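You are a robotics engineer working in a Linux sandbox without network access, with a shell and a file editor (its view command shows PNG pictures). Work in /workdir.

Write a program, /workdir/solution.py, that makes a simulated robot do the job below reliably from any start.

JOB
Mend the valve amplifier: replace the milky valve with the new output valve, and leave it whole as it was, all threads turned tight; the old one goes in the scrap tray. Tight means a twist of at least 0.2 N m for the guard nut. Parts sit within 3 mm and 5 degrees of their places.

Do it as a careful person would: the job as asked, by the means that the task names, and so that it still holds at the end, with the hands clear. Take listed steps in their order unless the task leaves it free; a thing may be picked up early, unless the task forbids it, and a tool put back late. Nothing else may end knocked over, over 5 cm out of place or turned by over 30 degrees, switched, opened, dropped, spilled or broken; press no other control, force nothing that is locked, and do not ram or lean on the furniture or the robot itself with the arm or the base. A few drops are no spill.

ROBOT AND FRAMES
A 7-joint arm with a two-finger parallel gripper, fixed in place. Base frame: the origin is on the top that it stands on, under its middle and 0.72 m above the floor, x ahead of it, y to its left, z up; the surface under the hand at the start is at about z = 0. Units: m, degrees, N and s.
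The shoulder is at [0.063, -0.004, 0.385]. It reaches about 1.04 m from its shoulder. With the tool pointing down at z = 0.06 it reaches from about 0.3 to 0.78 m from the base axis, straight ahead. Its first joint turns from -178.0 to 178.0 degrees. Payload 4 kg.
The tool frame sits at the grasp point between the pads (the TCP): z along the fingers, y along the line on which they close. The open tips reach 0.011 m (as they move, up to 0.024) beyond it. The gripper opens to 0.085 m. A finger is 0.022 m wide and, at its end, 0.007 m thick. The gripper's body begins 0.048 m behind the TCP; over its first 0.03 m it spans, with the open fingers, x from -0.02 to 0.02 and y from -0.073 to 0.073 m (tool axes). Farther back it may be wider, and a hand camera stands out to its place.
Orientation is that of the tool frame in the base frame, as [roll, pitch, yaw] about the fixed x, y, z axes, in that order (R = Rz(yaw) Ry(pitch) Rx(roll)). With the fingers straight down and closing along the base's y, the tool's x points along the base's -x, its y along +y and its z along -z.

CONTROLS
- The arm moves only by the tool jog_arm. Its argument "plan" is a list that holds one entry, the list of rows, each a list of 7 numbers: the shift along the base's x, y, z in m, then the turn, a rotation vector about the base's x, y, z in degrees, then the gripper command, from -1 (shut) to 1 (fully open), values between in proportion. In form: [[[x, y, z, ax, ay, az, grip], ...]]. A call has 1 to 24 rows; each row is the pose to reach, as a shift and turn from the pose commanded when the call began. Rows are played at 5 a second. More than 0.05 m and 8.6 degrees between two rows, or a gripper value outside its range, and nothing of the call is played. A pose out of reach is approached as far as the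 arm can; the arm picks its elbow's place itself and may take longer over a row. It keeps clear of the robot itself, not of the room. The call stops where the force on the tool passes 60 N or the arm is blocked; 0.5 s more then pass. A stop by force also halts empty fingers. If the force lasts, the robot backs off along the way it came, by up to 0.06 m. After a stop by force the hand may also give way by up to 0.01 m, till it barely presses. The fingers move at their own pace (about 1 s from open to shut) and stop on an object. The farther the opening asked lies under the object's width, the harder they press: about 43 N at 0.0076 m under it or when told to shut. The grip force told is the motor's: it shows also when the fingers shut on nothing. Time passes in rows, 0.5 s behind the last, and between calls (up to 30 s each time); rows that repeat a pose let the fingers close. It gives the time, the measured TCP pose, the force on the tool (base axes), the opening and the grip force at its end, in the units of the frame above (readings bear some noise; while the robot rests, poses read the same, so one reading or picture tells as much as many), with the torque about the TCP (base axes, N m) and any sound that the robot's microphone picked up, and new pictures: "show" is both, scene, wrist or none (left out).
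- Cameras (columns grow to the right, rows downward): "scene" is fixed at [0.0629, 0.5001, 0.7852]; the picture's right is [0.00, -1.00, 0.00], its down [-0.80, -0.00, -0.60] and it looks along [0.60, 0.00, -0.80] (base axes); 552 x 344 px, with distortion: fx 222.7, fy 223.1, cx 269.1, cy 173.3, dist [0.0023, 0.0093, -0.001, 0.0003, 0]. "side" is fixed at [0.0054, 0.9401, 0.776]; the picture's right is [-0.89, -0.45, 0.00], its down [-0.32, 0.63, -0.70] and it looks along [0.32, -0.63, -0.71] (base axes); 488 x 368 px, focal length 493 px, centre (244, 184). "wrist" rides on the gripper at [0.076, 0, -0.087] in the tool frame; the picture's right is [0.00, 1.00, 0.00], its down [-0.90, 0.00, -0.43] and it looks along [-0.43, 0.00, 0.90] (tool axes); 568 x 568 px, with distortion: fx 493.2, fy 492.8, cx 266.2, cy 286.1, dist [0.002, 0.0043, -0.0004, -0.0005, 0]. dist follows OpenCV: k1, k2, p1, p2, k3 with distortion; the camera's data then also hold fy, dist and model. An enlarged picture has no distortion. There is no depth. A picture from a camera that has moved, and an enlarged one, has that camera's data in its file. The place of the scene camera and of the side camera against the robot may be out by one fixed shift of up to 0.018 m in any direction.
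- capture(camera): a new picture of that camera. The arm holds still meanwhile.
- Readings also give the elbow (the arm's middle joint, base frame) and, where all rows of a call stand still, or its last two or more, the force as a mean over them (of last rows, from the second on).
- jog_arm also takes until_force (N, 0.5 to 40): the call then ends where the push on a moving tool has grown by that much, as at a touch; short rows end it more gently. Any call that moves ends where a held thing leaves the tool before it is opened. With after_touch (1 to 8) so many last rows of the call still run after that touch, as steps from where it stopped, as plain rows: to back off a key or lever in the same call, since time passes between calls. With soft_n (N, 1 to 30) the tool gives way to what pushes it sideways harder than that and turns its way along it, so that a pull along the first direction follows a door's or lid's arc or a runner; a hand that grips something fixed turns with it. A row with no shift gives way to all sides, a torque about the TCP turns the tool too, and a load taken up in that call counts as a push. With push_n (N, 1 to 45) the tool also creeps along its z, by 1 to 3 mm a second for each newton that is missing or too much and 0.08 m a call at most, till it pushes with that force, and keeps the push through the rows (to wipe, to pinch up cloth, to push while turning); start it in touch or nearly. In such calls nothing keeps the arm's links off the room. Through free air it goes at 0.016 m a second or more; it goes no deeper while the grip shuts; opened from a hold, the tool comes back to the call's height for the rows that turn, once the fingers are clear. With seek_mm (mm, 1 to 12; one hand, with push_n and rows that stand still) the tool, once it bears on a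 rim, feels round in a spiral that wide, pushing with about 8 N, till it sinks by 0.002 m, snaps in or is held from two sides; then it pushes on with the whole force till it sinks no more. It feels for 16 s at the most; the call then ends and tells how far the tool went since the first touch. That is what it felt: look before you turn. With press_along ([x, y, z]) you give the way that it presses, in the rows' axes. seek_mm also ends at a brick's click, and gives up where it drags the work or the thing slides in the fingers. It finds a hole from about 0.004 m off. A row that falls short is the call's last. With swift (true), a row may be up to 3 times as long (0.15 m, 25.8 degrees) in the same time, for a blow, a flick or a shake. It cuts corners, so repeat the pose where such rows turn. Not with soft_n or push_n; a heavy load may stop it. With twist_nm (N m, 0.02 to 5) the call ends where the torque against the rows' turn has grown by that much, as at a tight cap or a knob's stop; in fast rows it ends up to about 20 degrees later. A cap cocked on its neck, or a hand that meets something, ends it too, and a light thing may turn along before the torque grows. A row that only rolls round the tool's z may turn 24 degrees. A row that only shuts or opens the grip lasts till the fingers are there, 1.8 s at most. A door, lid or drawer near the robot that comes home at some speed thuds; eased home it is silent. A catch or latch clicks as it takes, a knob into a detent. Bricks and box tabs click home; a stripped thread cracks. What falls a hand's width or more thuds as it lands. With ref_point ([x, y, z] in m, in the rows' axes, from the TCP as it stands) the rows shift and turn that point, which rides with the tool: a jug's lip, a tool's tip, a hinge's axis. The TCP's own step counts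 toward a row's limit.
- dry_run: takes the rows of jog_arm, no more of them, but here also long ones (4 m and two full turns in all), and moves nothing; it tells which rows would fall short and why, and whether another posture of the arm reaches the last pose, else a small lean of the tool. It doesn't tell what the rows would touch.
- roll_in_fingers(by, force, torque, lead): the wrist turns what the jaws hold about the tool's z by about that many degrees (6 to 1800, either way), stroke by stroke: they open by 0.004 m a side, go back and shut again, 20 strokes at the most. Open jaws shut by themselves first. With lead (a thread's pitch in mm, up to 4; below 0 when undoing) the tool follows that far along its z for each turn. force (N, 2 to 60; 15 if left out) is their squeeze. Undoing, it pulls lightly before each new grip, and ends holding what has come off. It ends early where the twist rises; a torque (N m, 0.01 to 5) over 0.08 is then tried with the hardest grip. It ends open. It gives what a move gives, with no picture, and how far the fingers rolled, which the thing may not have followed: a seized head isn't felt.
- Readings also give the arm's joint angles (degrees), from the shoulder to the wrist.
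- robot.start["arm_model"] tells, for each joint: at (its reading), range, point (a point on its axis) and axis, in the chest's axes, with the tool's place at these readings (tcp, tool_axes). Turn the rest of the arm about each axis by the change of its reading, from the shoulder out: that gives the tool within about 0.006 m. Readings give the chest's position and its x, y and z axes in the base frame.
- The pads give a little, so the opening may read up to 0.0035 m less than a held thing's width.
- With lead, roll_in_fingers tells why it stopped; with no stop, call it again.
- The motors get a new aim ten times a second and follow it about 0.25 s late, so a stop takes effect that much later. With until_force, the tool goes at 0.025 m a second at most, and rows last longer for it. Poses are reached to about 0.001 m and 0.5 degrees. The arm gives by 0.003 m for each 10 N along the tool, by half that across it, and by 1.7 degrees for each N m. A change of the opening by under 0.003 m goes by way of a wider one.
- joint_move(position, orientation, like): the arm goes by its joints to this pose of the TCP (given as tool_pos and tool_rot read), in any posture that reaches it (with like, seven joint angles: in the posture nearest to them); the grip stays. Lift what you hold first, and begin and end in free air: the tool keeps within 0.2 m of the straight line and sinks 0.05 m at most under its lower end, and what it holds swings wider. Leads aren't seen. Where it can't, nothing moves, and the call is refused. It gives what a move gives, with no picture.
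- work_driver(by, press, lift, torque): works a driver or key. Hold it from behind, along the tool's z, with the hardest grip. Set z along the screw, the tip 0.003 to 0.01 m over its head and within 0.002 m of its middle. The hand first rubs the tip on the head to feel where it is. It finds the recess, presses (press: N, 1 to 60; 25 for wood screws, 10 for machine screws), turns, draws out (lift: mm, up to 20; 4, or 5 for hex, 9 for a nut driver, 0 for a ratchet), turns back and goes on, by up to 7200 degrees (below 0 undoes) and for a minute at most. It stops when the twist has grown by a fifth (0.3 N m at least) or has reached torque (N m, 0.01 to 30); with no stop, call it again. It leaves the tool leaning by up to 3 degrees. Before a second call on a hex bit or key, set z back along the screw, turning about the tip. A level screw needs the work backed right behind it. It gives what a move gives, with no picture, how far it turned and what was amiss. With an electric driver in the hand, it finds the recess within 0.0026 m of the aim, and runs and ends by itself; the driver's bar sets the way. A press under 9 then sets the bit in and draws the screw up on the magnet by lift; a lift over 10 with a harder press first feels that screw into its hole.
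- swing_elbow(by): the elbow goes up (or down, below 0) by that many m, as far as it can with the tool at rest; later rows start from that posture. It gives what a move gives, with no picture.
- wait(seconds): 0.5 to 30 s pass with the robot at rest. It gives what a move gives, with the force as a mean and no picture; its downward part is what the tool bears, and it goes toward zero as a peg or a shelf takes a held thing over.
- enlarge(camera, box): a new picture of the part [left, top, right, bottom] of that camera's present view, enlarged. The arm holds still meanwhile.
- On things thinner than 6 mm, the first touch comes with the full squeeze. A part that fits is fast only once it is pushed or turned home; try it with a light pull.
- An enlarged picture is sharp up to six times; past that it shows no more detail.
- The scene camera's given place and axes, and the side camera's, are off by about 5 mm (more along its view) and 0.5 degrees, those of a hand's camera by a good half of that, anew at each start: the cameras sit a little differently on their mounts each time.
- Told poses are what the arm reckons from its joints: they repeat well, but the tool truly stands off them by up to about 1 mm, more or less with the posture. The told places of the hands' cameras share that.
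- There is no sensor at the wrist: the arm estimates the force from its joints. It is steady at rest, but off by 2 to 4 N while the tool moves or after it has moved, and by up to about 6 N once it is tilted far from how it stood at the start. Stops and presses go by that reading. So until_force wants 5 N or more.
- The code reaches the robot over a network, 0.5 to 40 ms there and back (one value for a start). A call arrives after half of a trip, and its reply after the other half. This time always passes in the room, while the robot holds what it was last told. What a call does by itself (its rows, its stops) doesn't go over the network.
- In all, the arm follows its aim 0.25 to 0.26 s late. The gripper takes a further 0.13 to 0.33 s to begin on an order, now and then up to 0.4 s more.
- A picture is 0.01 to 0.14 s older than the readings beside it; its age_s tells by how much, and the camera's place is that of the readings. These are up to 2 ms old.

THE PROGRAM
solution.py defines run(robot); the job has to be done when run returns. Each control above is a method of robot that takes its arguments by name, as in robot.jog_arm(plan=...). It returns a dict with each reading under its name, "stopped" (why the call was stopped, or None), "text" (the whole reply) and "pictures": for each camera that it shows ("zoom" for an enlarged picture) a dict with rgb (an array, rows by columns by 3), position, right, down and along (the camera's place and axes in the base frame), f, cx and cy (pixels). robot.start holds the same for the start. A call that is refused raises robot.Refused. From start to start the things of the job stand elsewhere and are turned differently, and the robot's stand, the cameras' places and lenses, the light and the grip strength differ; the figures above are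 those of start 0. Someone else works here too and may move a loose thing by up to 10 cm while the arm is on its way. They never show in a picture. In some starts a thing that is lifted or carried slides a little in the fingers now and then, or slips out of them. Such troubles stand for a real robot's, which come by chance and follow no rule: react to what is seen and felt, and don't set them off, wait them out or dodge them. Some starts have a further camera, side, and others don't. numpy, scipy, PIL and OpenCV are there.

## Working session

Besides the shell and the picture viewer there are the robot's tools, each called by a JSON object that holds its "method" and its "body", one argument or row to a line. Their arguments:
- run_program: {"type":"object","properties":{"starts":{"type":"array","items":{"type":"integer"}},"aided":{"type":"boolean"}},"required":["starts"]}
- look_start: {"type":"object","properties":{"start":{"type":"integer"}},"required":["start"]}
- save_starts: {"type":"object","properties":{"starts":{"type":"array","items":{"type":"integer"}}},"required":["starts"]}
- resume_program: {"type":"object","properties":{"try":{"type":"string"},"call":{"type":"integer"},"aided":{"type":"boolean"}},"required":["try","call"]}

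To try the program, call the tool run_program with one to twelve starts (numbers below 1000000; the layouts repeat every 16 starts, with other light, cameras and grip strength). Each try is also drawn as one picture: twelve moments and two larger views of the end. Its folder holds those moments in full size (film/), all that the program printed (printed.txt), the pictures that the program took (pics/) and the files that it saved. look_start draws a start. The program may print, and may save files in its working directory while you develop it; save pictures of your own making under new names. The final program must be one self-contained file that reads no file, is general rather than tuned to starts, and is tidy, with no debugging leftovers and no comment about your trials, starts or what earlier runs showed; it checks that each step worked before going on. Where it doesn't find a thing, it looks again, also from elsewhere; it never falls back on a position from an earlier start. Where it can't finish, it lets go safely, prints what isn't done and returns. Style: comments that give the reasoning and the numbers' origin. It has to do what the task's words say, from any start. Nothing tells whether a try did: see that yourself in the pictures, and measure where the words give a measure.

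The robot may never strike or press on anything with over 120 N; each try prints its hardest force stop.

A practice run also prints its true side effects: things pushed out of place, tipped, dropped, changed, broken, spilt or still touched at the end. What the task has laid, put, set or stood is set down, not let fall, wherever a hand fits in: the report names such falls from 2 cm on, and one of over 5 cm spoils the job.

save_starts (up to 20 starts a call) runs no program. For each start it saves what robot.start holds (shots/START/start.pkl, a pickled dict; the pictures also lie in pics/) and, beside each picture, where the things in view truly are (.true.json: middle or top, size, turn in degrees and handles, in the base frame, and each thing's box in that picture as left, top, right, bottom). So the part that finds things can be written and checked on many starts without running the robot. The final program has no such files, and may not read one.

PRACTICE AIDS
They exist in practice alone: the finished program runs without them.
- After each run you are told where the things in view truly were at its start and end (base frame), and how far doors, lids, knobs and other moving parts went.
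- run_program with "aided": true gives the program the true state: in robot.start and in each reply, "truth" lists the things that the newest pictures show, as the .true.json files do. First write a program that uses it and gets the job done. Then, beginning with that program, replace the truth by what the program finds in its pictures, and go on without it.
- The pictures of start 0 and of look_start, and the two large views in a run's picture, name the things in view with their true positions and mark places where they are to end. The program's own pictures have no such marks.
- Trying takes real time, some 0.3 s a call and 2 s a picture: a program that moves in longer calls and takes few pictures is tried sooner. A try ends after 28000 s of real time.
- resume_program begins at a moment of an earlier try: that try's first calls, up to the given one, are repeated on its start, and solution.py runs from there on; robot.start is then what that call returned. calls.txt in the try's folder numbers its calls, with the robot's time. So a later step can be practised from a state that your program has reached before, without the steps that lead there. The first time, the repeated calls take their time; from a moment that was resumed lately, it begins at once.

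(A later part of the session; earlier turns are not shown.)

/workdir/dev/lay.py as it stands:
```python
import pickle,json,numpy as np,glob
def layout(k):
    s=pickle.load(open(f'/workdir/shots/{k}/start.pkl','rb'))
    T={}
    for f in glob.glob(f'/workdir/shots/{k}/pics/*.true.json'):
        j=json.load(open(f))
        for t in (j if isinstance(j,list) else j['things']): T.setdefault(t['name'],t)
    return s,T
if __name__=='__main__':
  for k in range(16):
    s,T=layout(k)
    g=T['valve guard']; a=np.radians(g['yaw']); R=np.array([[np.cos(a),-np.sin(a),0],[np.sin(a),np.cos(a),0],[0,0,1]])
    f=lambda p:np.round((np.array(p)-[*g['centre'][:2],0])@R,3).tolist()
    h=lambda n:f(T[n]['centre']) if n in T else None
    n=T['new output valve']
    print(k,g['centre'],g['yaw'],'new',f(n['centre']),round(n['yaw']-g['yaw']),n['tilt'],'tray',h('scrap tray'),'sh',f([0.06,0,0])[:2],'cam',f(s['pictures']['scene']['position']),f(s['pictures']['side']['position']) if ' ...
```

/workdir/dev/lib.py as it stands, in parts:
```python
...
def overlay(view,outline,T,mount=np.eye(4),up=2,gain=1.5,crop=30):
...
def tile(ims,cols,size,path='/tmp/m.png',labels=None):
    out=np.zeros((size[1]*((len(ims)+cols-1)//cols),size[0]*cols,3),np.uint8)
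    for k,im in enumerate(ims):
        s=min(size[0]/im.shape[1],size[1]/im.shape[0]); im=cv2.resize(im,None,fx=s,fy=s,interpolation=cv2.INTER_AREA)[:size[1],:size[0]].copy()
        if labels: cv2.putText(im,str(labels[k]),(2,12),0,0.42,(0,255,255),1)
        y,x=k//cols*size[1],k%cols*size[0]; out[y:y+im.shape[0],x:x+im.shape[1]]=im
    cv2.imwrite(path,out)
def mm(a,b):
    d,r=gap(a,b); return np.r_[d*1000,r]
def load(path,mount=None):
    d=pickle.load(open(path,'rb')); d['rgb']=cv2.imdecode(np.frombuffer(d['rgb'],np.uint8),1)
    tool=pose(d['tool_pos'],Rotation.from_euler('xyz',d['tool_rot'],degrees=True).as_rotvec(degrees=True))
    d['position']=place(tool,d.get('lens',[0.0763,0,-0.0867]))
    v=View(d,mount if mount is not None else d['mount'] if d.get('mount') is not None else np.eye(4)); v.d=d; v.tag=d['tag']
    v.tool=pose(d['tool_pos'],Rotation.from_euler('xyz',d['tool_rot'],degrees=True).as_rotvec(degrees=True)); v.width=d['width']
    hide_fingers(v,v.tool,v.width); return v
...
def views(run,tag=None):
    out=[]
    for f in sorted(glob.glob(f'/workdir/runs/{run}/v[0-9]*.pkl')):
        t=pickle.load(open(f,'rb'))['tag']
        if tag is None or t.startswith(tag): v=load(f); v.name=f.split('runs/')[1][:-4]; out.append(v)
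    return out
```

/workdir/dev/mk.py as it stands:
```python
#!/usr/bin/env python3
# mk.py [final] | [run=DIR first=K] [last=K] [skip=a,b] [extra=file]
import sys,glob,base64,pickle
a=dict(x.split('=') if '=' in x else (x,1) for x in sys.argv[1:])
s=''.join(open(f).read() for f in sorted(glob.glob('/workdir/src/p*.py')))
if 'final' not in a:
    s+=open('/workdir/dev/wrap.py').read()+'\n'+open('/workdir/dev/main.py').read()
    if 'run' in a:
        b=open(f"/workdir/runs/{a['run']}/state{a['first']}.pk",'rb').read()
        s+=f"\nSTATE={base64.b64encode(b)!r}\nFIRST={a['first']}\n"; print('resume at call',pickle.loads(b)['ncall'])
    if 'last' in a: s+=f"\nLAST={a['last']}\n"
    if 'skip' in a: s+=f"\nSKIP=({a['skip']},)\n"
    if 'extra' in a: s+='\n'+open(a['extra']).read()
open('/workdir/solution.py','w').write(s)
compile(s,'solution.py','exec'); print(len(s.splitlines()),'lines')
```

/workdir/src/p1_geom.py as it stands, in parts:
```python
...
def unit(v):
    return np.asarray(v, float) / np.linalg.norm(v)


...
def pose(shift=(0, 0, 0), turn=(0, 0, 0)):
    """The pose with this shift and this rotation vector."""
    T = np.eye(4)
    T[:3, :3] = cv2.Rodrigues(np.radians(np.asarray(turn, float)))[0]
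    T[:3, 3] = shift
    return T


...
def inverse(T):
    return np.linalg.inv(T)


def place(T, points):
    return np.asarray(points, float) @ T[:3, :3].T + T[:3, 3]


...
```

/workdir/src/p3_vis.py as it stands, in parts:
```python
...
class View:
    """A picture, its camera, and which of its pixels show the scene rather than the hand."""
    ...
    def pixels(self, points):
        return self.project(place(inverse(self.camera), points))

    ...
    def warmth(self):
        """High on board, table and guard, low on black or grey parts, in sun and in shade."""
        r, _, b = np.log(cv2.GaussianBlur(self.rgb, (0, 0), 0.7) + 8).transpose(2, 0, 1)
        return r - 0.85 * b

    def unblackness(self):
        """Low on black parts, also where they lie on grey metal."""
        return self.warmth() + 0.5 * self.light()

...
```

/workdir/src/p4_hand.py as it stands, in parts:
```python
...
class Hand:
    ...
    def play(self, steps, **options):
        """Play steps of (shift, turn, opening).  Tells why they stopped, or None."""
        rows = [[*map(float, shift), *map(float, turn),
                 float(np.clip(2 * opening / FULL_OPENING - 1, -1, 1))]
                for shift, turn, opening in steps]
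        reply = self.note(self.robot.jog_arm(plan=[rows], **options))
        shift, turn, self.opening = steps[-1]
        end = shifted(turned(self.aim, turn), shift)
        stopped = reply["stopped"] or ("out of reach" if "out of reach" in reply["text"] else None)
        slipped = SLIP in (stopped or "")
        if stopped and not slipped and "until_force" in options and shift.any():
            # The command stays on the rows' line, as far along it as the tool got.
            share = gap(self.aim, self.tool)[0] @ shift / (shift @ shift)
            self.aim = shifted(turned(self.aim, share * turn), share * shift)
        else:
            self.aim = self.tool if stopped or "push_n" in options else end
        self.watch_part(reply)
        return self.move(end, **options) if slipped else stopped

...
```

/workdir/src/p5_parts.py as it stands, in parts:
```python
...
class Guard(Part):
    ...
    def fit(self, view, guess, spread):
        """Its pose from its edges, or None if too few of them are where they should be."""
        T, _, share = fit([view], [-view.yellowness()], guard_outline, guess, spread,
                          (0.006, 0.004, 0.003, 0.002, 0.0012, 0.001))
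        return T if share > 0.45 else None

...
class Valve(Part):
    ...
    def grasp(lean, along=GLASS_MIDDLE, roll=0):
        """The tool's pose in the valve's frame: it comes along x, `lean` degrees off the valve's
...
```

```bash
cd /workdir && awk '/===== 7/{p=1} /===== 8/{p=0} p' runs/029_start28/log.txt | grep -vE "joint t|capture|enlarge|# spot|# feel" | sed -E 's/ Mz [^ ]+//; s/\{n: /{/; s/until_force/uf/' | cut -c1-250 | head -90
```

```text
# ===== 7 plug in the new valve call 214
# > approach new valve
215 jog_a t463 {1,end: [0.0,0.0,0.0,0.0,0.0,0.0,39]} | [435.2,-38.6,203.4] [174.6,-11.4,-64.2] F [-0.1,0.12,1.53] w 0.0391 0.1 [4,27,0,117,20,39,-85] 
216 jog_a t464 {1,end: [0.0,0.0,19.2,0.0,0.0,0.0,39]} | [435.0,-38.3,222.2] [174.7,-11.4,-64.2] F [0.6,0.3,0.6] w 0.0391 0.1 [4,25,0,116,19,42,-84] 
220 jog_a t474 {5,end: [0.0,0.0,-140.0,0.0,0.0,0.0,39]} | [640.7,304.9,82.7] [169.9,-10.0,75.1] F [-0.5,-1.4,2.2] w 0.0391 0.0 [27,58,0,77,-1,31,47] 
# sight new valve (array([0.28, 0.24, 0.  , 0.  , 0.  , 1.11]), '')
222 jog_a t476 {1,end: [1.4,-0.1,0.0,-0.0,0.0,1.1,39]} | [641.3,304.9,82.2] [169.9,-10.0,76.1] F [-0.2,-1.8,2.0] w 0.0391 0.1 [27,58,-1,77,0,31,48] 
223 jog_a t479 {uf: 7,n: 14,end: [0.0,0.0,-40.0,-0.0,-0.0,0.0,39]} | [641.2,304.6,41.2] [169.9,-9.9,76.1] F [-0.1,-0.5,2.2] w 0.0391 0.1 [27,63,-1,76,0,27,48] 
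224 jog_a t480 {1,end: [0.0,0.0,0.0,0.0,0.0,0.0,0]} | [641.3,304.7,42.5] [169.9,-9.9,76.1] F [-0.25,-0.51,1.65] w 0.0287 44.4 [27,63,-1,76,0,27,48] 
225 jog_a t482 {uf: 15,n: 9,end: [0.0,0.0,40.0,0.0,0.0,0.0,0]} | [641.2,304.5,82.6] [169.9,-10.0,76.1] F [0.1,0.1,0.5] w 0.0287 45.1 [27,58,-1,77,0,31,48] 
# measure new valve [ 1.2   0.4   1.16 -0.12 -6.63 -0.  ] 
227 jog_a t485 {7,end: [0.0,0.0,200.0,0.0,0.0,0.0,0]} | [641.1,304.1,282.0] [169.9,-9.9,76.1] F [0.5,-0.8,1.0] w 0.0284 44.7 [27,43,0,68,-1,55,48] 
230 jog_a t492 {4,end: [0.0,0.0,-96.4,0.0,0.0,0.0,0]} | [542.4,149.8,185.5] [180.0,73.5,135.3] F [-0.3,-1.1,1.4] w 0.0284 44.9 [53,63,1,103,78,75,14] 
# measure new valve [-0.  0.  0.  0.  0.  0.] 
232 jog_a t492 {1,end: [0.0,0.0,-20.0,0.0,0.0,0.0,0]} | [542.8,150.2,166.0] [180.0,73.5,135.3] F [-0.5,-2.0,1.6] w 0.0284 44.8 [53,65,1,102,79,75,13] 
233 jog_a t496 {uf: 7,n: 16,end: [0.0,0.0,-45.0,0.0,0.0,0.0,0]} | [542.6,149.1,135.4] [180.0,73.4,135.3] F [-0.9,-1.3,1.2] w 0.0284 44.9 [53,69,1,100,79,74,11] stopped in row 14: the force on the tool changed by as much as was asked; the commanded po
234 jog_a t497 {uf: 7,n: 5,end: [0.0,0.0,-14.7,0.0,0.0,0.0,0]} | [542.9,149.2,135.4] [180.0,73.4,135.3] F [-1.1,-0.9,1.3] w 0.0284 45.0 [53,69,1,100,79,74,11] stopped in row 3: the force on the tool changed by as much as was asked; the commanded pose
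# > seek 
235 jog_a t514 {seek_mm: 6.0,push_n: 20,press_along: [0,0,-1],n: 1,end: [0.0,0.0,0.0,0.0,0.0,0.0,0]} | [537.4,151.5,135.3] [179.8,73.9,135.0] F [0.04,-0.71,9.27] w 0.0284 44.6 [54,70,1,100,78,75,10] the tool went since the first touch: [-0.0055, 0.00
236 jog_a t517 {uf: 22,n: 12,end: [0.0,0.0,-12.0,0.0,0.0,0.0,0]} | [539.2,151.9,134.7] [178.9,74.8,133.9] F [-0.9,-1.0,3.0] w 0.0284 45.1 [54,70,2,100,78,75,10] stopped in row 12: the force on the tool changed by as much as was asked; the commanded p
237 jog_a t520 {uf: 15,n: 9,end: [0.0,0.0,40.0,0.0,0.0,0.0,0]} | [538.8,151.6,174.4] [179.0,74.7,134.0] F [-0.8,-1.0,0.3] w 0.0284 45.0 [54,65,1,102,78,76,13] 
# > park
# > set_down 
238 jog_a t521 {3,end: [0.0,0.0,73.5,0.0,0.0,0.0,0]} | [538.7,151.0,247.4] [179.2,74.7,134.2] F [0.6,-2.2,0.1] w 0.0284 45.0 [54,55,1,105,76,78,20] 
241 jog_a t528 {7,end: [0.0,0.0,-180.0,0.0,0.0,0.0,0]} | [566.7,414.5,68.0] [-179.9,-16.7,39.0] F [0.3,0.0,2.1] w 0.0284 44.6 [39,59,0,80,1,24,-1] 
# measure new valve [-0.  0.  0.  0.  0.  0.] 
243 jog_a t529 {1,end: [0.0,0.0,-0.0,0.0,-0.0,0.0,0]} | [566.7,414.7,68.5] [-179.9,-16.7,38.9] F [0.4,0.09,1.94] w 0.0284 44.7 [39,59,0,80,1,24,-1] 
244 jog_a t532 {uf: 7,n: 21,end: [0.0,0.0,-60.0,0.0,-0.0,0.0,0]} | [566.9,414.6,36.0] [-179.9,-16.7,38.9] F [1.3,0.6,3.3] w 0.0284 44.8 [39,62,0,80,1,21,-1] stopped in row 13: the force on the tool changed by as much as was asked; the commanded pose 
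245 jog_a t534 {uf: 7,n: 10,end: [0.0,0.0,-27.8,0.0,-0.0,0.0,0]} | [567.1,414.8,36.0] [-179.9,-16.7,38.9] F [0.2,-0.4,2.6] w 0.0284 44.7 [39,62,0,80,1,21,-1] stopped in row 3: the force on the tool changed by as much as was asked; the commanded pose 
246 jog_a t535 {1,end: [0.0,0.0,0.0,0.0,0.0,0.0,39]} | [567.1,414.7,35.9] [-179.9,-16.7,38.9] F [0.25,-0.21,2.3] w 0.0389 0.2 [39,62,0,80,1,21,-1] 
247 jog_a t537 {uf: 15,n: 9,end: [0.0,0.0,40.0,0.0,0.0,0.0,39]} | [566.9,414.5,76.0] [-179.9,-16.7,39.0] F [0.7,-0.4,0.3] w 0.0389 0.2 [39,58,-1,80,1,25,-1] 
248 jog_a t539 {uf: 15,n: 8,end: [0.0,0.0,40.0,0.0,0.0,0.0,39]} | [567.3,414.3,115.7] [-179.9,-16.7,39.0] F [0.6,-0.6,1.3] w 0.0389 0.0 [39,54,-1,80,1,29,-1] 
# > approach new valve
249 jog_a t540 {1,end: [0.0,0.0,0.0,0.0,0.0,0.0,39]} | [567.3,414.2,115.7] [-179.9,-16.7,39.0] F [0.59,-0.66,1.16] w 0.0389 0.0 [39,54,-1,80,1,29,-1] 
251 jog_a t542 {1,end: [0.0,0.0,-20.0,0.0,0.0,0.0,39]} | [566.5,413.6,70.8] [179.9,-19.9,39.3] F [-0.1,-1.1,1.7] w 0.0389 0.0 [39,58,0,84,1,18,-1] 
# sight new valve (array([ 6.47, -4.21, -0.  , -0.  ,  0.  , -1.44]), '')
253 jog_a t543 {1,end: [5.5,-3.0,0.0,-0.0,0.0,-1.4,39]} | [571.3,410.0,70.5] [179.9,-19.9,37.8] F [-0.6,-0.9,2.0] w 0.0389 0.1 [39,58,0,84,1,18,-2] 
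254 jog_a t546 {uf: 7,n: 14,end: [0.0,0.0,-40.0,0.0,-0.0,-0.0,39]} | [571.4,410.1,30.5] [179.9,-19.9,37.8] F [0.5,-0.5,2.3] w 0.0389 0.0 [39,62,0,83,1,14,-2] 
255 jog_a t548 {1,end: [0.0,0.0,0.0,0.0,0.0,0.0,0]} | [571.4,410.1,30.7] [179.9,-19.9,37.8] F [0.45,-0.38,2.25] w 0.0284 44.7 [39,62,0,83,1,15,-2] 
256 jog_a t550 {uf: 15,n: 9,end: [0.0,0.0,40.0,0.0,0.0,0.0,0]} | [571.7,409.6,70.6] [179.9,-19.9,37.8] F [0.2,-0.3,-0.3] w 0.0284 44.7 [39,58,0,84,1,18,-2] 
# measure new valve [ 4.15 -2.1  -0.25  0.26 -5.28  0.  ] 
258 jog_a t552 {6,end: [0.0,0.0,160.0,0.0,0.0,0.0,0]} | [571.7,409.9,230.8] [179.9,-19.9,37.8] F [0.3,0.3,-0.2] w 0.0284 44.3 [39,43,0,80,1,37,-2] 
261 jog_a t558 {2,end: [0.0,0.0,-41.2,0.0,0.0,0.0,0]} | [544.3,152.4,189.6] [-179.4,64.9,135.6] F [-0.3,-1.2,0.8] w 0.0284 44.6 [51,56,1,105,76,68,21] 
# measure new valve [ 0.  0.  0. -0.  0. -0.] 
263 jog_a t559 {1,end: [0.0,0.0,-20.0,0.0,0.0,0.0,0]} | [543.9,152.1,169.2] [-179.3,64.9,135.8] F [0.2,-2.7,1.0] w 0.0284 44.7 [51,59,1,104,76,67,19] 
264 jog_a t562 {uf: 7,n: 16,end: [0.0,0.0,-45.0,0.0,0.0,0.0,0]} | [544.1,152.0,140.4] [-179.5,65.2,135.4] F [-0.2,-2.4,2.2] w 0.0284 44.7 [52,63,1,103,77,66,16] stopped in row 13: the force on the tool changed by as much as was asked; the commanded p
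265 jog_a t564 {uf: 7,n: 6,end: [0.0,0.0,-15.9,0.0,0.0,0.0,0]} | [544.0,152.2,140.4] [-179.6,65.2,135.4] F [0.1,-2.6,2.2] w 0.0284 44.7 [52,63,1,103,77,66,16] stopped in row 3: the force on the tool changed by as much as was asked; the commanded pose
# > seek 
266 jog_a t569 {seek_mm: 6.0,push_n: 20,press_along: [0,0,-1],n: 1,end: [0.0,0.0,0.0,0.0,0.0,0.0,0]} | [548.4,153.0,131.3] [-179.3,66.4,135.6] F [-0.68,-2.44,9.28] w 0.0284 44.9 [52,65,2,101,77,67,15] the tool went since the first touch: [0.004, 0.00
267 jog_a t572 {uf: 22,n: 12,end: [0.0,0.0,-12.0,0.0,0.0,0.0,0]} | [550.4,151.6,130.0] [179.9,67.6,134.6] F [0.5,-2.9,23.2] w 0.0284 45.3 [52,66,2,100,78,68,15] 
268 jog_a t574 {uf: 15,n: 8,end: [0.0,0.0,40.0,0.0,0.0,0.0,0]} | [548.1,152.3,159.0] [-179.2,66.3,135.6] F [0.8,-2.5,0.3] w 0.0284 44.8 [52,61,2,102,77,68,18] 
# > park
# > set_down 
269 jog_a t576 {5,end: [0.0,0.0,129.8,0.0,0.0,0.0,0]} | [547.5,151.4,288.9] [-179.1,66.2,135.7] F [-0.5,-1.0,-0.3] w 0.0284 44.6 [51,45,0,105,72,72,33] 
273 jog_a t586 {8,end: [0.0,0.0,-220.0,0.0,0.0,0.0,0]} | [594.4,418.7,69.4] [-179.9,-25.2,84.3] F [0.8,-0.8,1.1] w 0.0284 45.1 [28,63,0,72,-37,35,84] 
# measure new valve [ 0.  0.  0. -0.  0. -0.] 
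275 jog_a t587 {1,end: [-0.0,-0.0,0.0,0.0,-0.0,-0.0,0]} | [594.2,418.7,69.1] [-179.8,-25.2,84.4] F [0.89,-0.75,1.12] w 0.0284 44.6 [28,63,0,72,-37,35,84] 
276 jog_a t590 {uf: 7,n: 21,end: [0.0,0.0,-60.0,0.0,-0.0,-0.0,0]} | [594.8,418.5,37.0] [-179.9,-25.5,84.4] F [0.6,0.7,2.0] w 0.0284 45.0 [27,67,-2,72,-37,32,86] stopped in row 14: the force on the tool changed by as much as was asked; the commanded p
277 jog_a t591 {uf: 7,n: 10,end: [0.0,0.0,-27.9,0.0,-0.0,-0.0,0]} | [594.4,419.3,36.7] [179.7,-25.5,84.6] F [0.9,-0.2,1.8] w 0.0284 44.0 [27,67,-3,72,-37,32,86] stopped in row 3: the force on the tool changed by as much as was asked; the commanded po
278 jog_a t592 {1,end: [0.0,0.0,0.0,0.0,0.0,0.0,39]} | [593.9,418.6,36.6] [-179.8,-25.3,84.4] F [0.61,-0.43,1.62] w 0.0391 0.2 [28,67,-2,72,-36,33,86] 
279 jog_a t594 {uf: 15,n: 9,end: [0.0,0.0,40.0,0.0,0.0,0.0,39]} | [594.1,418.9,76.9] [-179.9,-25.3,84.5] F [1.1,-0.9,1.0] w 0.0391 0.0 [28,63,-1,72,-35,36,83] 
280 jog_a t597 {uf: 15,n: 8,end: [0.0,0.0,40.0,0.0,0.0,0.0,39]} | [594.0,419.2,116.8] [-179.9,-25.3,84.5] F [0.4,-0.3,1.1] w 0.0391 0.0 [29,59,0,72,-34,39,80] 
# > approach new valve
281 jog_a t597 {1,end: [0.0,0.0,0.0,0.0,0.0,0.0,39]} | [593.9,419.1,116.3] [-179.8,-25.3,84.4] F [0.33,-0.21,1.2] w 0.0391 0.0 [29,59,0,72,-34,39,80] 
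283 jog_a t600 {1,end: [0.0,0.0,-20.0,0.0,0.0,0.0,39]} | [591.7,421.0,70.8] [180.0,-20.1,84.1] F [1.2,-1.3,1.4] w 0.0391 0.0 [31,63,0,69,-26,38,72] 
# sight new valve (array([ 4.38, -1.65, -0.  , -0.  ,  0.  ,  0.23]), '')
285 jog_a t600 {1,end: [4.6,-1.7,0.0,-0.0,0.0,0.2,39]} | [596.2,418.5,70.9] [180.0,-20.1,84.6] F [1.1,-0.3,1.7] w 0.0391 0.1 [30,64,0,68,-26,39,73] 
286 jog_a t604 {uf: 7,n: 14,end: [0.0,0.0,-40.0,-0.0,-0.0,0.0,39]} | [596.5,419.6,30.7] [180.0,-20.1,84.6] F [0.9,0.4,3.3] w 0.0391 0.0 [30,68,-2,67,-26,36,74] 
287 jog_a t605 {1,end: [0.0,0.0,0.0,0.0,0.0,0.0,0]} | [596.5,419.6,30.9] [180.0,-20.1,84.6] F [0.79,0.48,3.33] w 0.0287 45.0 [30,68,-2,67,-26,36,74] 
288 jog_a t608 {uf: 15,n: 9,end: [0.0,0.0,40.0,0.0,0.0,0.0,0]} | [596.5,419.4,71.5] [179.9,-20.1,84.6] F [0.3,-0.1,0.5] w 0.0287 44.9 [30,64,-1,68,-25,39,72] 
# measure new valve [ 0.    0.   -0.67  0.    0.    0.  ] 
290 jog_a t611 {8,end: [0.0,0.0,220.0,0.0,0.0,0.0,0]} | [595.9,418.5,290.1] [-180.0,-19.9,84.6] F [1.4,-1.8,0.3] w 0.0287 44.8 [32,48,3,59,-21,63,62] 
294 jog_a t619 {4,end: [0.0,0.0,-102.7,0.0,0.0,0.0,0]} | [541.0,152.2,188.1] [-179.8,70.0,135.6] F [-0.6,-1.2,0.3] w 0.0284 44.3 [52,60,0,104,78,73,17] 
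# measure new valve [ 0.    0.   -0.93  0.    0.    0.  ] 
296 jog_a t620 {1,end: [0.0,0.0,-19.1,0.0,0.0,0.0,0]} | [541.2,152.5,169.3] [-179.8,70.0,135.6] F [-0.6,-2.0,0.6] w 0.0284 45.2 [53,62,0,103,78,72,15] 
297 jog_a t624 {uf: 7,n: 16,end: [0.0,0.0,-45.0,0.0,0.0,0.0,0]} | [541.3,151.5,133.4] [-179.8,69.9,135.6] F [0.8,-1.6,-1.7] w 0.0284 44.7 [53,67,1,102,79,71,12] stopped in row 15: the force on the tool changed by as much as was asked; the commanded p
298 jog_a t625 {uf: 7,n: 4,end: [0.0,0.0,-9.5,0.0,0.0,0.0,0]} | [541.3,151.6,133.1] [-179.7,69.9,135.7] F [0.0,-1.6,0.2] w 0.0284 44.8 [53,67,1,101,79,71,12] stopped in row 3: the force on the tool changed by as much as was asked; the commanded pose 
299 jog_a t628 {uf: 22,n: 12,end: [0.0,0.0,-12.0,0.0,0.0,0.0,0]} | [541.0,152.1,128.0] [-179.9,70.3,135.1] F [-4.1,-0.9,13.6] w 0.0284 44.6 [53,68,1,101,78,72,12] heard: snap
300 jog_a t628 {1,end: [0.0,0.0,6.9,0.0,0.0,0.0,0]} | [541.1,151.9,128.0] [179.9,70.1,135.1] F [-0.3,-1.0,1.7] w 0.0284 44.7 [53,68,1,101,79,71,12] 
301 jog_a t630 {1,end: [0.0,0.0,0.0,0.0,0.0,0.0,39]} | [541.1,151.7,129.2] [179.9,70.1,135.1] F [-0.28,-1.09,0.95] w 0.0391 0.0 [53,68,1,101,79,71,12] 
302 jog_a t632 {uf: 15,n: 9,end: [0.0,0.0,40.0,0.0,0.0,0.0,39]} | [540.7,152.4,168.6] [179.9,70.1,135.1] F [0.0,-0.9,0.8] w 0.0391 0.1 [53,62,0,103,78,72,15] 
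```

```bash
cd /workdir && cat > /tmp/t6.py <<'E'
exec(open('/workdir/dev/lib.py').read())
V=[v for v in views('029_start28','measure') if 215<int(v.name[-3:])<300]
ims=[];labs=[]
for v in V:
    for lean in (70,):
        pass
    held=inverse(Valve.grasp(80 if int(v.name[-3:])<245 else 70))
    guess=v.tool@held
    seen,_,share=fit([v],[v.warmth()],valve_outline,guess,(0.004,0.001,0.006,0.5,5,0),(0.008,0.005,0.003,0.002,0.001,0.0007))
    print(v.name,mm(np.eye(4),inverse(guess)@seen),'%.2f'%share)
    ims.append(overlay(v,valve_outline,seen,up=1,crop=0,gain=2)); labs.append(v.name[-3:]+' %.2f'%share)
tile(ims,4,(320,320),labels=labs)
E
python3 /tmp/t6.py
```

```text
029_start28/v226 [ 3.12  0.45  1.31 -0.08 -2.85  0.  ] 0.35
029_start28/v231 [-1.33  0.22  0.07 -0.14  2.91  0.  ] 0.38
029_start28/v242 [ 0.01 -0.17  6.25  0.04 -0.7  -0.  ] 0.15
029_start28/v257 [ 4.13 -2.09 -0.44  0.26 -5.23 -0.  ] 0.47
029_start28/v262 [ 2.5   1.89 -2.01 -0.17 -0.41 -0.  ] 0.33
029_start28/v274 [ 2.54  2.28  1.66 -0.2  -8.52  0.  ] 0.39
029_start28/v289 [ 1.57  0.81 -0.4  -0.02  0.66 -0.  ] 0.53
029_start28/v295 [ 1.93  0.25 -1.32 -0.09 -0.11  0.  ] 0.55
```

View /tmp/m.png

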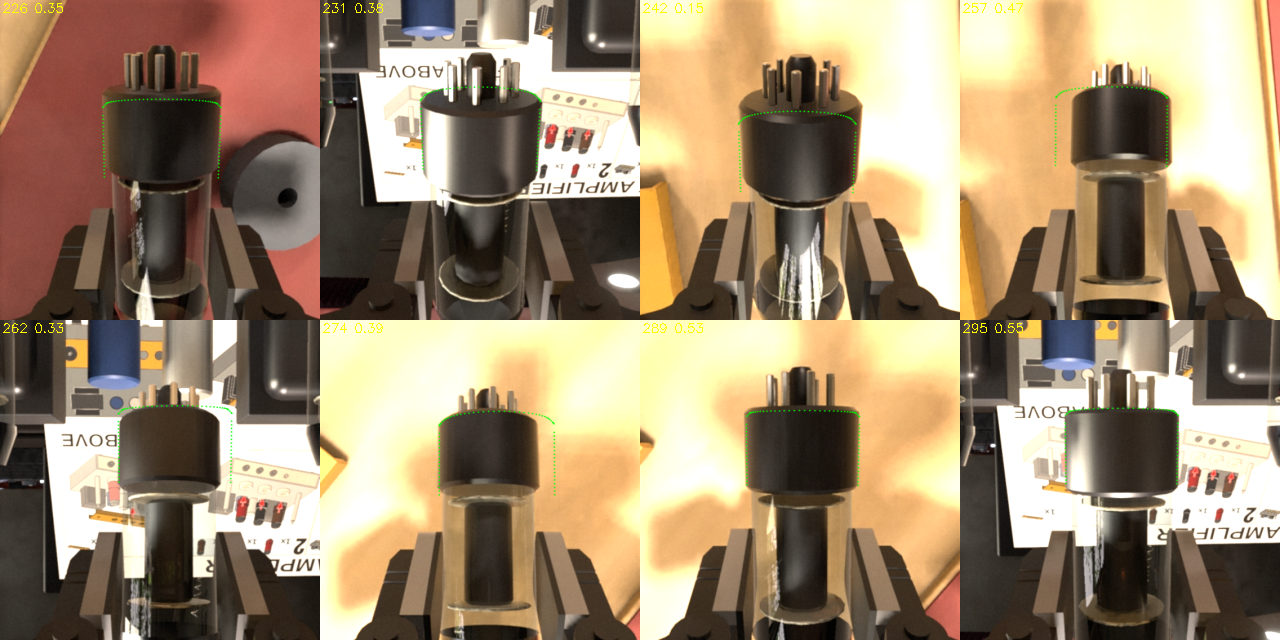

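```bash
cd /workdir && grep -E "^# measure (new|milky)" runs/0[12]*/log.txt | grep -vE "\[ *-?0\.0* +-?0\.0* +-?[0-9.]+ +-?0\.0* +-?0\.0* +-?0\.0* *\]" | sed 's/runs\///; s/\/log.txt:# measure//' | cut -c1-150; grep -E "^# measure (new|milky)" runs/0[12]*/log.txt | wc -l; grep -lE "^# measure (new|milky).*true" runs/0[12]*/log.txt | wc -l
```

```text
018_start1 new valve [-1.92 -0.16  0.56 -0.    4.11  0.  ] true-est [ 1.64 -1.11  1.66] tilt 92
018_start15 milky valve [-4.49  0.62 -1.26 -0.15  1.57  0.  ] true-est [0.81 1.07 0.21] tilt 92
018_start6 new valve [ 3.67 -0.8  -1.62 -0.04  0.33  0.  ] true-est [ 2.16 -1.67  2.13] tilt 90
018_start6 new valve [ 3.15  0.79  3.9   0.1  -4.62  0.  ] true-est [-0.84 -0.88  0.23] tilt 4
024_start16 new valve [-2.32  0.43  1.15 -0.08 -3.62 -0.  ] 
024_start17 new valve [-2.55 -0.32  0.58  0.04  4.11  0.  ] 
024_start18 milky valve [-3.16 -0.38 -1.13  0.15 -0.21  0.  ] 
024_start19 milky valve [ 3.17 -0.12 -1.34 -0.12 -0.65 -0.  ] 
024_start19 new valve [-3.47 -0.23 -0.92 -0.01  1.96  0.  ] 
024_start21 new valve [11.02  1.13 -1.4   0.01  4.4  -0.  ] 
024_start23 new valve [ 7.87 -0.21 -0.15 -0.1  15.02 -0.  ] 
029_start26 new valve [ 3.12  0.46 -1.96 -0.19  4.81  0.  ] 
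029_start26 new valve [ 3.39 -0.86  1.03  0.05 -3.3   0.  ] 
029_start28 milky valve [ 3.36  0.52 -1.34 -0.35 -0.62 -0.  ] 
029_start28 new valve [ 1.2   0.4   1.16 -0.12 -6.63 -0.  ] 
029_start28 new valve [ 4.15 -2.1  -0.25  0.26 -5.28  0.  ] 
75
4
```

```bash
cd /workdir && cat > dev/vset.py <<'E'
# data set of pictures of a held valve with the grasp's own estimate
exec(open('/workdir/dev/lib.py').read())
import re,os
def vset():
    out=[]
    for r in sorted(glob.glob('/workdir/runs/0[1-9]*_start*')):
        if int(r.split('/')[-1][:3])<17 or not os.path.exists(r+'/log.txt'): continue
        L=open(r+'/log.txt').read().split('\n'); tool=None
        for i,l in enumerate(L):
            m=re.match(r'\d+ jog_a t\d+ \{n: 1,end: \[0.0,0.0,0.0,0.0,0.0,0.0,0\]\} \| (\[.*?\]) (\[.*?\])',l)
            if m: tool=pose(np.array(eval(m.group(1)))/1000,Rotation.from_euler('xyz',eval(m.group(2)),degrees=True).as_rotvec(degrees=True))
            if re.match('# measure (new|milky)',l) and tool is not None:
                n=int(L[i-1].split()[0]); v=load(f'{r}/v{n:03d}.pkl'); v.name=r.split('/')[-1].replace('_start','_')+'/%d'%n+l[10]
                if abs(tool[2,2])<0.5: held=inverse(Valve.grasp(70))
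                else:
                    ax=unit(np.cross(tool[:3,1],Z)); ax*=-np.sign(ax@tool[:3,0])
                    lean=np.degrees(np.arccos(-tool[:3,2]@ax))
                    if lean>85 or lean<55: continue
                    # the picture is centred on the guess
                    best=None
                    for along in (0.05,0.056,0.064):
                        h=inverse(Valve.grasp(round(lean/5)*5,along)); e=abs(v.pixels(place(v.tool@h,0.03*Z))[1]-v.rgb.shape[0]/2)
                        if best is None or e<best[0]: best=(e,h)
                    held=best[1]
                v.held=held; out.append(v)
    return out
E
cat > /tmp/t7.py <<'E'
exec(open('/workdir/dev/vset.py').read())
V=vset(); print(len(V))
R=(0.008,0.005,0.003,0.002,0.001,0.0007)
def lin(v): return cv2.GaussianBlur(v.rgb.mean(2),(0,0),0.7)/60
for name,f in (('warmth',View.warmth),('unblack',View.unblackness),('light',View.light),('lin',lin)):
  for sy in (0.001,0.0004):
    E=[]
    for v in V:
        g=v.tool@v.held
        seen,_,share=fit([v],[f(v)],valve_outline,g,(0.004,sy,0.006,0.5,5,0),R)
        E.append([*mm(np.eye(4),inverse(g)@seen)[[0,1,2,4]],share])
    E=np.array(E); print(name,sy,'med',np.median(E,0),'p80',np.percentile(np.abs(E-np.median(E,0)),80,axis=0),'out',((np.abs(E[:,0])>3)|(np.abs(E[:,3])>3)).sum(),'big',((np.abs(E[:,0])>5)|(np.abs(E[:,3])>7)).sum(),'low',(E[:,4]<0.4).sum())
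E
python3 /tmp/t7.py
```

```text
71
warmth 0.001 med [ 0.73  0.06 -0.84 -0.11  0.64] p80 [3.05 0.57 1.75 2.5  0.27] out 20 big 9 low 12
warmth 0.0004 med [ 0.66  0.   -0.83  0.06  0.64] p80 [2.84 0.42 1.36 2.14 0.27] out 15 big 7 low 13
unblack 0.001 med [ 0.93  0.05 -0.89 -0.3   0.91] p80 [4.01 0.68 1.45 3.04 0.24] out 29 big 10 low 1
unblack 0.0004 med [ 0.98  0.   -0.85 -0.28  0.91] p80 [4.21 0.51 1.42 3.86 0.31] out 29 big 10 low 2
light 0.001 med [ 0.74  0.07 -0.95  0.05  0.91] p80 [3.23 0.65 2.03 3.73 0.23] out 22 big 12 low 2
light 0.0004 med [ 0.78  0.07 -0.98 -0.    0.91] p80 [4.03 0.48 1.57 3.81 0.28] out 26 big 12 low 3
lin 0.001 med [ 0.42  0.09 -0.94  0.26  0.88] p80 [3.51 0.66 1.76 2.44 0.21] out 21 big 11 low 1
lin 0.0004 med [ 0.44  0.08 -1.18  0.39  0.88] p80 [4.39 0.51 1.72 2.36 0.2 ] out 24 big 13 low 2
```

```bash
cd /workdir && cat > /tmp/t8.py <<'E'
exec(open('/workdir/dev/vset.py').read())
V=vset()
R=(0.008,0.005,0.003,0.002,0.001,0.0007)
ims=[];labs=[]
for v in V:
    g=v.tool@v.held
    seen,_,share=fit([v],[v.unblackness()],valve_outline,g,(0.004,0.0004,0.006,0.5,5,0),R)
    e=mm(np.eye(4),inverse(g)@seen)
    if abs(e[0])>3.5 or abs(e[4])>4:
        im=overlay(v,valve_outline,seen,up=1,crop=0,gain=1.5); h=im.shape[0]; im=im[int(h*.1):int(h*.8),int(h*.15):int(h*.85)]
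        ims.append(im); labs.append(v.name[1:]+' x%.0f z%.0f l%.0f %.2f'%(e[0],e[2],e[4],share))
tile(ims[:24],6,(230,230),labels=labs)
E
python3 /tmp/t8.py
```

```text
(no output)
```

View /tmp/m.png

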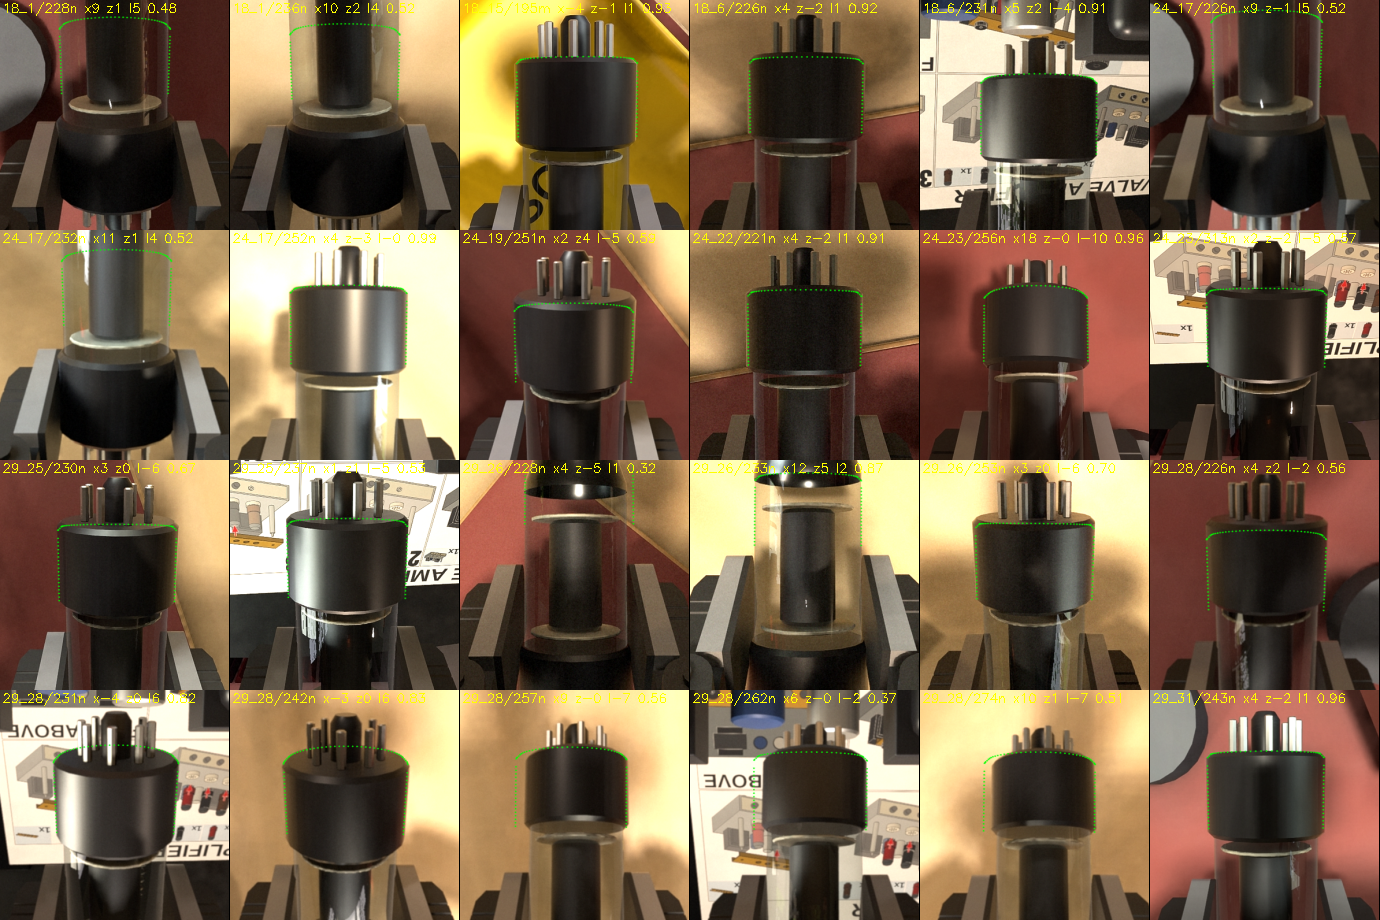

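```bash
cd /workdir && cat > dev/e42.py <<'E'
def run(robot):
    rep=robot.capture(camera='wrist'); s=robot.wait(seconds=0.5)
    t=[t for t in rep['truth'] if t['name']=='new output valve'][0]
    tool=pose(s['tool_pos'],Rotation.from_euler('xyz',s['tool_rot'],degrees=True).as_rotvec(degrees=True))
    print({k:v for k,v in t.items() if k not in('name','box')},s['tool_rot'],'centre in tool',place(inverse(tool),t['centre'])*1000)
E
python3 dev/mk.py extra=dev/e42.py; python3 - <<'E'
exec(open('/workdir/dev/lib.py').read())
for l,a in ((70,.056),(80,.056),(80,.064),(80,.05)): print(l,a,place(inverse(Valve.grasp(l,a)),Valve.middle)*1000)
E
grep -nE "^(25[3-7]) " runs/024_start23/log.txt | cut -c1-160; sed -n 257p runs/029_start28/calls.txt;  sed -n 256p runs/024_start23/calls.txt
```

```text
1960 lines
70 0.056 [10.81  0.   20.23]
80 0.056 [11.33  0.   16.77]
80 0.064 [19.2   0.   18.16]
80 0.05 [ 5.42  0.   15.72]
317:253 jog_a t548 {until_force: 7,n: 14,end: [0.0,0.0,-40.0,0.0,0.0,-0.0,39]} | [333.3,625.6,39.7] [179.8,-20.0,-21.0] F [3.6,-3.9,-1.0] Mz 0.24 w 0.0393 0.1 [
319:254 jog_a t550 {n: 1,end: [0.0,0.0,0.0,0.0,0.0,0.0,0]} | [332.9,625.8,39.3] [179.8,-19.9,-21.0] F [1.83,-4.26,-2.11] Mz 0.19 w 0.0283 50.3 [76,77,3,41,19,66
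320:255 jog_a t552 {until_force: 15,n: 8,end: [0.0,0.0,40.0,0.0,0.0,0.0,0]} | [332.5,625.6,79.7] [179.8,-19.9,-21.0] F [3.6,-3.1,-1.8] Mz -0.11 w 0.0288 49.8 [7
322:256 enlarge measure
324:257 jog_a t555 {n: 9,end: [0.0,0.0,240.0,0.0,0.0,0.0,0]} | [332.8,627.1,279.7] [-179.4,-19.9,-21.3] F [2.7,-1.3,1.7] Mz -0.08 w 0.0 36.5 [76,62,3,31,17,89,-
257 550.0 s enlarge
256 551.8 s enlarge
```

{"method": "resume_program", "body": {
  "try": "029_start28",
  "call": 226,
  "aided": true
}}

```text
start 28: the program ran to its end; ended at 483 s after 2 calls; force stops 0; side effects: mend output is still touched; picture: runs/032_start28/film.png
truly, at the start (base frame, m): valve guard middle [0.552, 0.141, 0.158], turned -135.0 degrees; rectifier valve middle [0.591, 0.181, 0.111], turned -135.0 degrees; new output valve middle [0.647, 0.319, 0.024], turned 167.0 degrees; red driver valve middle [0.512, 0.102, 0.111], turned -135.0 degrees; guard nut middle [0.626, 0.216, 0.172], turned -135.0 degrees; guard nut middle [0.477, 0.067, 0.172], turned -135.0 degrees; milky valve middle [0.552, 0.141, 0.111], turned -135.0 degrees; scrap tray inside top [0.412, -0.033, 0.013], turned -135.0 degrees; valve amplifier middle [0.572, 0.121, 0.092], turned -135.0 degrees; red work board middle [0.569, 0.124, 0.013], turned -135.0 degrees
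truly, at the end (base frame, m): valve guard middle [0.437, 0.395, 0.008], turned -135.0 degrees; rectifier valve middle [0.591, 0.181, 0.111], turned -135.0 degrees; new output valve middle [0.649, 0.318, 0.064], turned 170.0 degrees; red driver valve middle [0.512, 0.101, 0.111], turned -135.0 degrees; guard nut middle [0.509, 0.325, 0.007], turned -76.0 degrees; guard nut middle [0.452, 0.268, 0.007], turned 101.0 degrees; milky valve middle [0.391, -0.033, 0.028], turned 178.0 degrees; scrap tray inside top [0.412, -0.033, 0.013], turned -135.0 degrees; valve amplifier middle [0.572, 0.121, 0.092], turned -135.0 degrees; red work board middle [0.569, 0.124, 0.013], turned -135.0 degrees; amplifier leaflet middle [0.856, -0.016, 0.133], turned -139.0 degrees; scrap tray middle [0.412, -0.033, 0.023], turned -135.0 degrees
{'centre': [0.649, 0.319, 0.064], 'size': [0.032, 0.032, 0.089], 'yaw': 170.0, 'tilt': 91, 'foot_top_z': [0.044, 0.085]} [169.9, -9.9, 76.1] centre in tool [12.61  0.36 20.76]
```

{"method": "resume_program", "body": {
  "try": "029_start28",
  "call": 257,
  "aided": true
}}

```text
start 28: the program ran to its end; ended at 543 s after 2 calls; force stops 0; side effects: mend output is still touched; picture: runs/033_start28/film.png
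truly, at the start (base frame, m): valve guard middle [0.552, 0.141, 0.158], turned -135.0 degrees; rectifier valve middle [0.591, 0.181, 0.111], turned -135.0 degrees; new output valve middle [0.647, 0.319, 0.024], turned 167.0 degrees; red driver valve middle [0.512, 0.102, 0.111], turned -135.0 degrees; guard nut middle [0.626, 0.216, 0.172], turned -135.0 degrees; guard nut middle [0.477, 0.067, 0.172], turned -135.0 degrees; milky valve middle [0.552, 0.141, 0.111], turned -135.0 degrees; scrap tray inside top [0.412, -0.033, 0.013], turned -135.0 degrees; valve amplifier middle [0.572, 0.121, 0.092], turned -135.0 degrees; red work board middle [0.569, 0.124, 0.013], turned -135.0 degrees
truly, at the end (base frame, m): valve guard middle [0.437, 0.395, 0.008], turned -135.0 degrees; rectifier valve middle [0.591, 0.181, 0.111], turned -135.0 degrees; new output valve middle [0.587, 0.421, 0.055], turned -57.0 degrees; red driver valve middle [0.512, 0.101, 0.111], turned -135.0 degrees; guard nut middle [0.509, 0.325, 0.007], turned -76.0 degrees; guard nut middle [0.452, 0.268, 0.007], turned 101.0 degrees; milky valve middle [0.391, -0.033, 0.028], turned 178.0 degrees; scrap tray inside top [0.412, -0.033, 0.013], turned -135.0 degrees; red work board middle [0.569, 0.124, 0.013], turned -135.0 degrees; valve amplifier middle [0.572, 0.121, 0.092], turned -135.0 degrees
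{'centre': [0.587, 0.421, 0.055], 'size': [0.032, 0.032, 0.089], 'yaw': -57.0, 'tilt': 91, 'foot_top_z': [0.035, 0.076]} [-180.0, -20.0, 37.8] centre in tool [12.5   0.45 21.26]
```

{"method": "resume_program", "body": {
  "try": "024_start23",
  "call": 256,
  "aided": true
}}

```text
start 23: the program ran to its end; ended at 553 s after 2 calls; force stops 0; side effects: mend output is still touched; picture: runs/034_start23/film.png
truly, at the start (base frame, m): valve guard middle [0.29, 0.39, 0.158], turned -90.0 degrees; rectifier valve middle [0.29, 0.446, 0.111], turned -90.0 degrees; new output valve middle [0.354, 0.637, 0.025], turned -106.0 degrees; red driver valve middle [0.29, 0.334, 0.111], turned -90.0 degrees; guard nut middle [0.29, 0.495, 0.172], turned -90.0 degrees; guard nut middle [0.29, 0.285, 0.172], turned -90.0 degrees; milky valve middle [0.29, 0.39, 0.111], turned -90.0 degrees; scrap tray inside top [0.315, 0.168, 0.013], turned -90.0 degrees; valve amplifier middle [0.319, 0.39, 0.092], turned -90.0 degrees; red work board middle [0.315, 0.39, 0.013], turned -90.0 degrees; boom microphone middle [0.58, 0.08, 0.287], turned 90.0 degrees; scrap tray middle [0.315, 0.168, 0.023], turned -90.0 degrees; amplifier leaflet middle [0.603, 0.483, 0.133], turned -97.0 degrees
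truly, at the end (base frame, m): valve guard middle [0.031, 0.532, 0.008], turned -90.0 degrees; rectifier valve middle [0.29, 0.446, 0.111], turned -90.0 degrees; new output valve middle [0.348, 0.619, 0.056], turned -145.0 degrees; red driver valve middle [0.29, 0.334, 0.111], turned -90.0 degrees; guard nut middle [0.112, 0.492, 0.007], turned 59.0 degrees; guard nut middle [0.13, 0.411, 0.007], turned -18.0 degrees; milky valve middle [0.317, 0.166, 0.028], turned -45.0 degrees; scrap tray inside top [0.315, 0.168, 0.013], turned -90.0 degrees; valve amplifier middle [0.319, 0.39, 0.092], turned -90.0 degrees; red work board middle [0.315, 0.39, 0.013], turned -90.0 degrees; amplifier leaflet middle [0.603, 0.483, 0.133], turned -97.0 degrees
{'centre': [0.348, 0.619, 0.056], 'size': [0.032, 0.032, 0.089], 'yaw': -145.0, 'tilt': 75, 'foot_top_z': [0.025, 0.087]} [179.8, -20.0, -21.0] centre in tool [ 7.8   0.57 28.17]
```

```bash
cd /workdir && ls runs/033_start28/pics | tail -5; python3 - <<'E'
exec(open('/workdir/dev/lib.py').read())
fs=sorted(glob.glob('runs/033_start28/pics/*wrist.png'))
ims=[cv2.imread(fs[-1])]
for n in (257,289,251+1):
    v=load(f'runs/029_start28/v{n}.pkl'); print(v.focal,v.centre,v.rgb.shape); ims.append(overlay(v,valve_outline,v.tool@inverse(Valve.grasp(70)),up=1,crop=0,gain=1))
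tile(ims,4,(340,340))
E
```

```text
302_zoom.json
302_zoom.png
303_wrist.json
303_wrist.png
[759.4 759.4] [261.7 296.3] (568, 568, 3)
[762.9 762.9] [261.6 294. ] (568, 568, 3)
[493.2 492.8] [266.2 286.1] (568, 568, 3)
```

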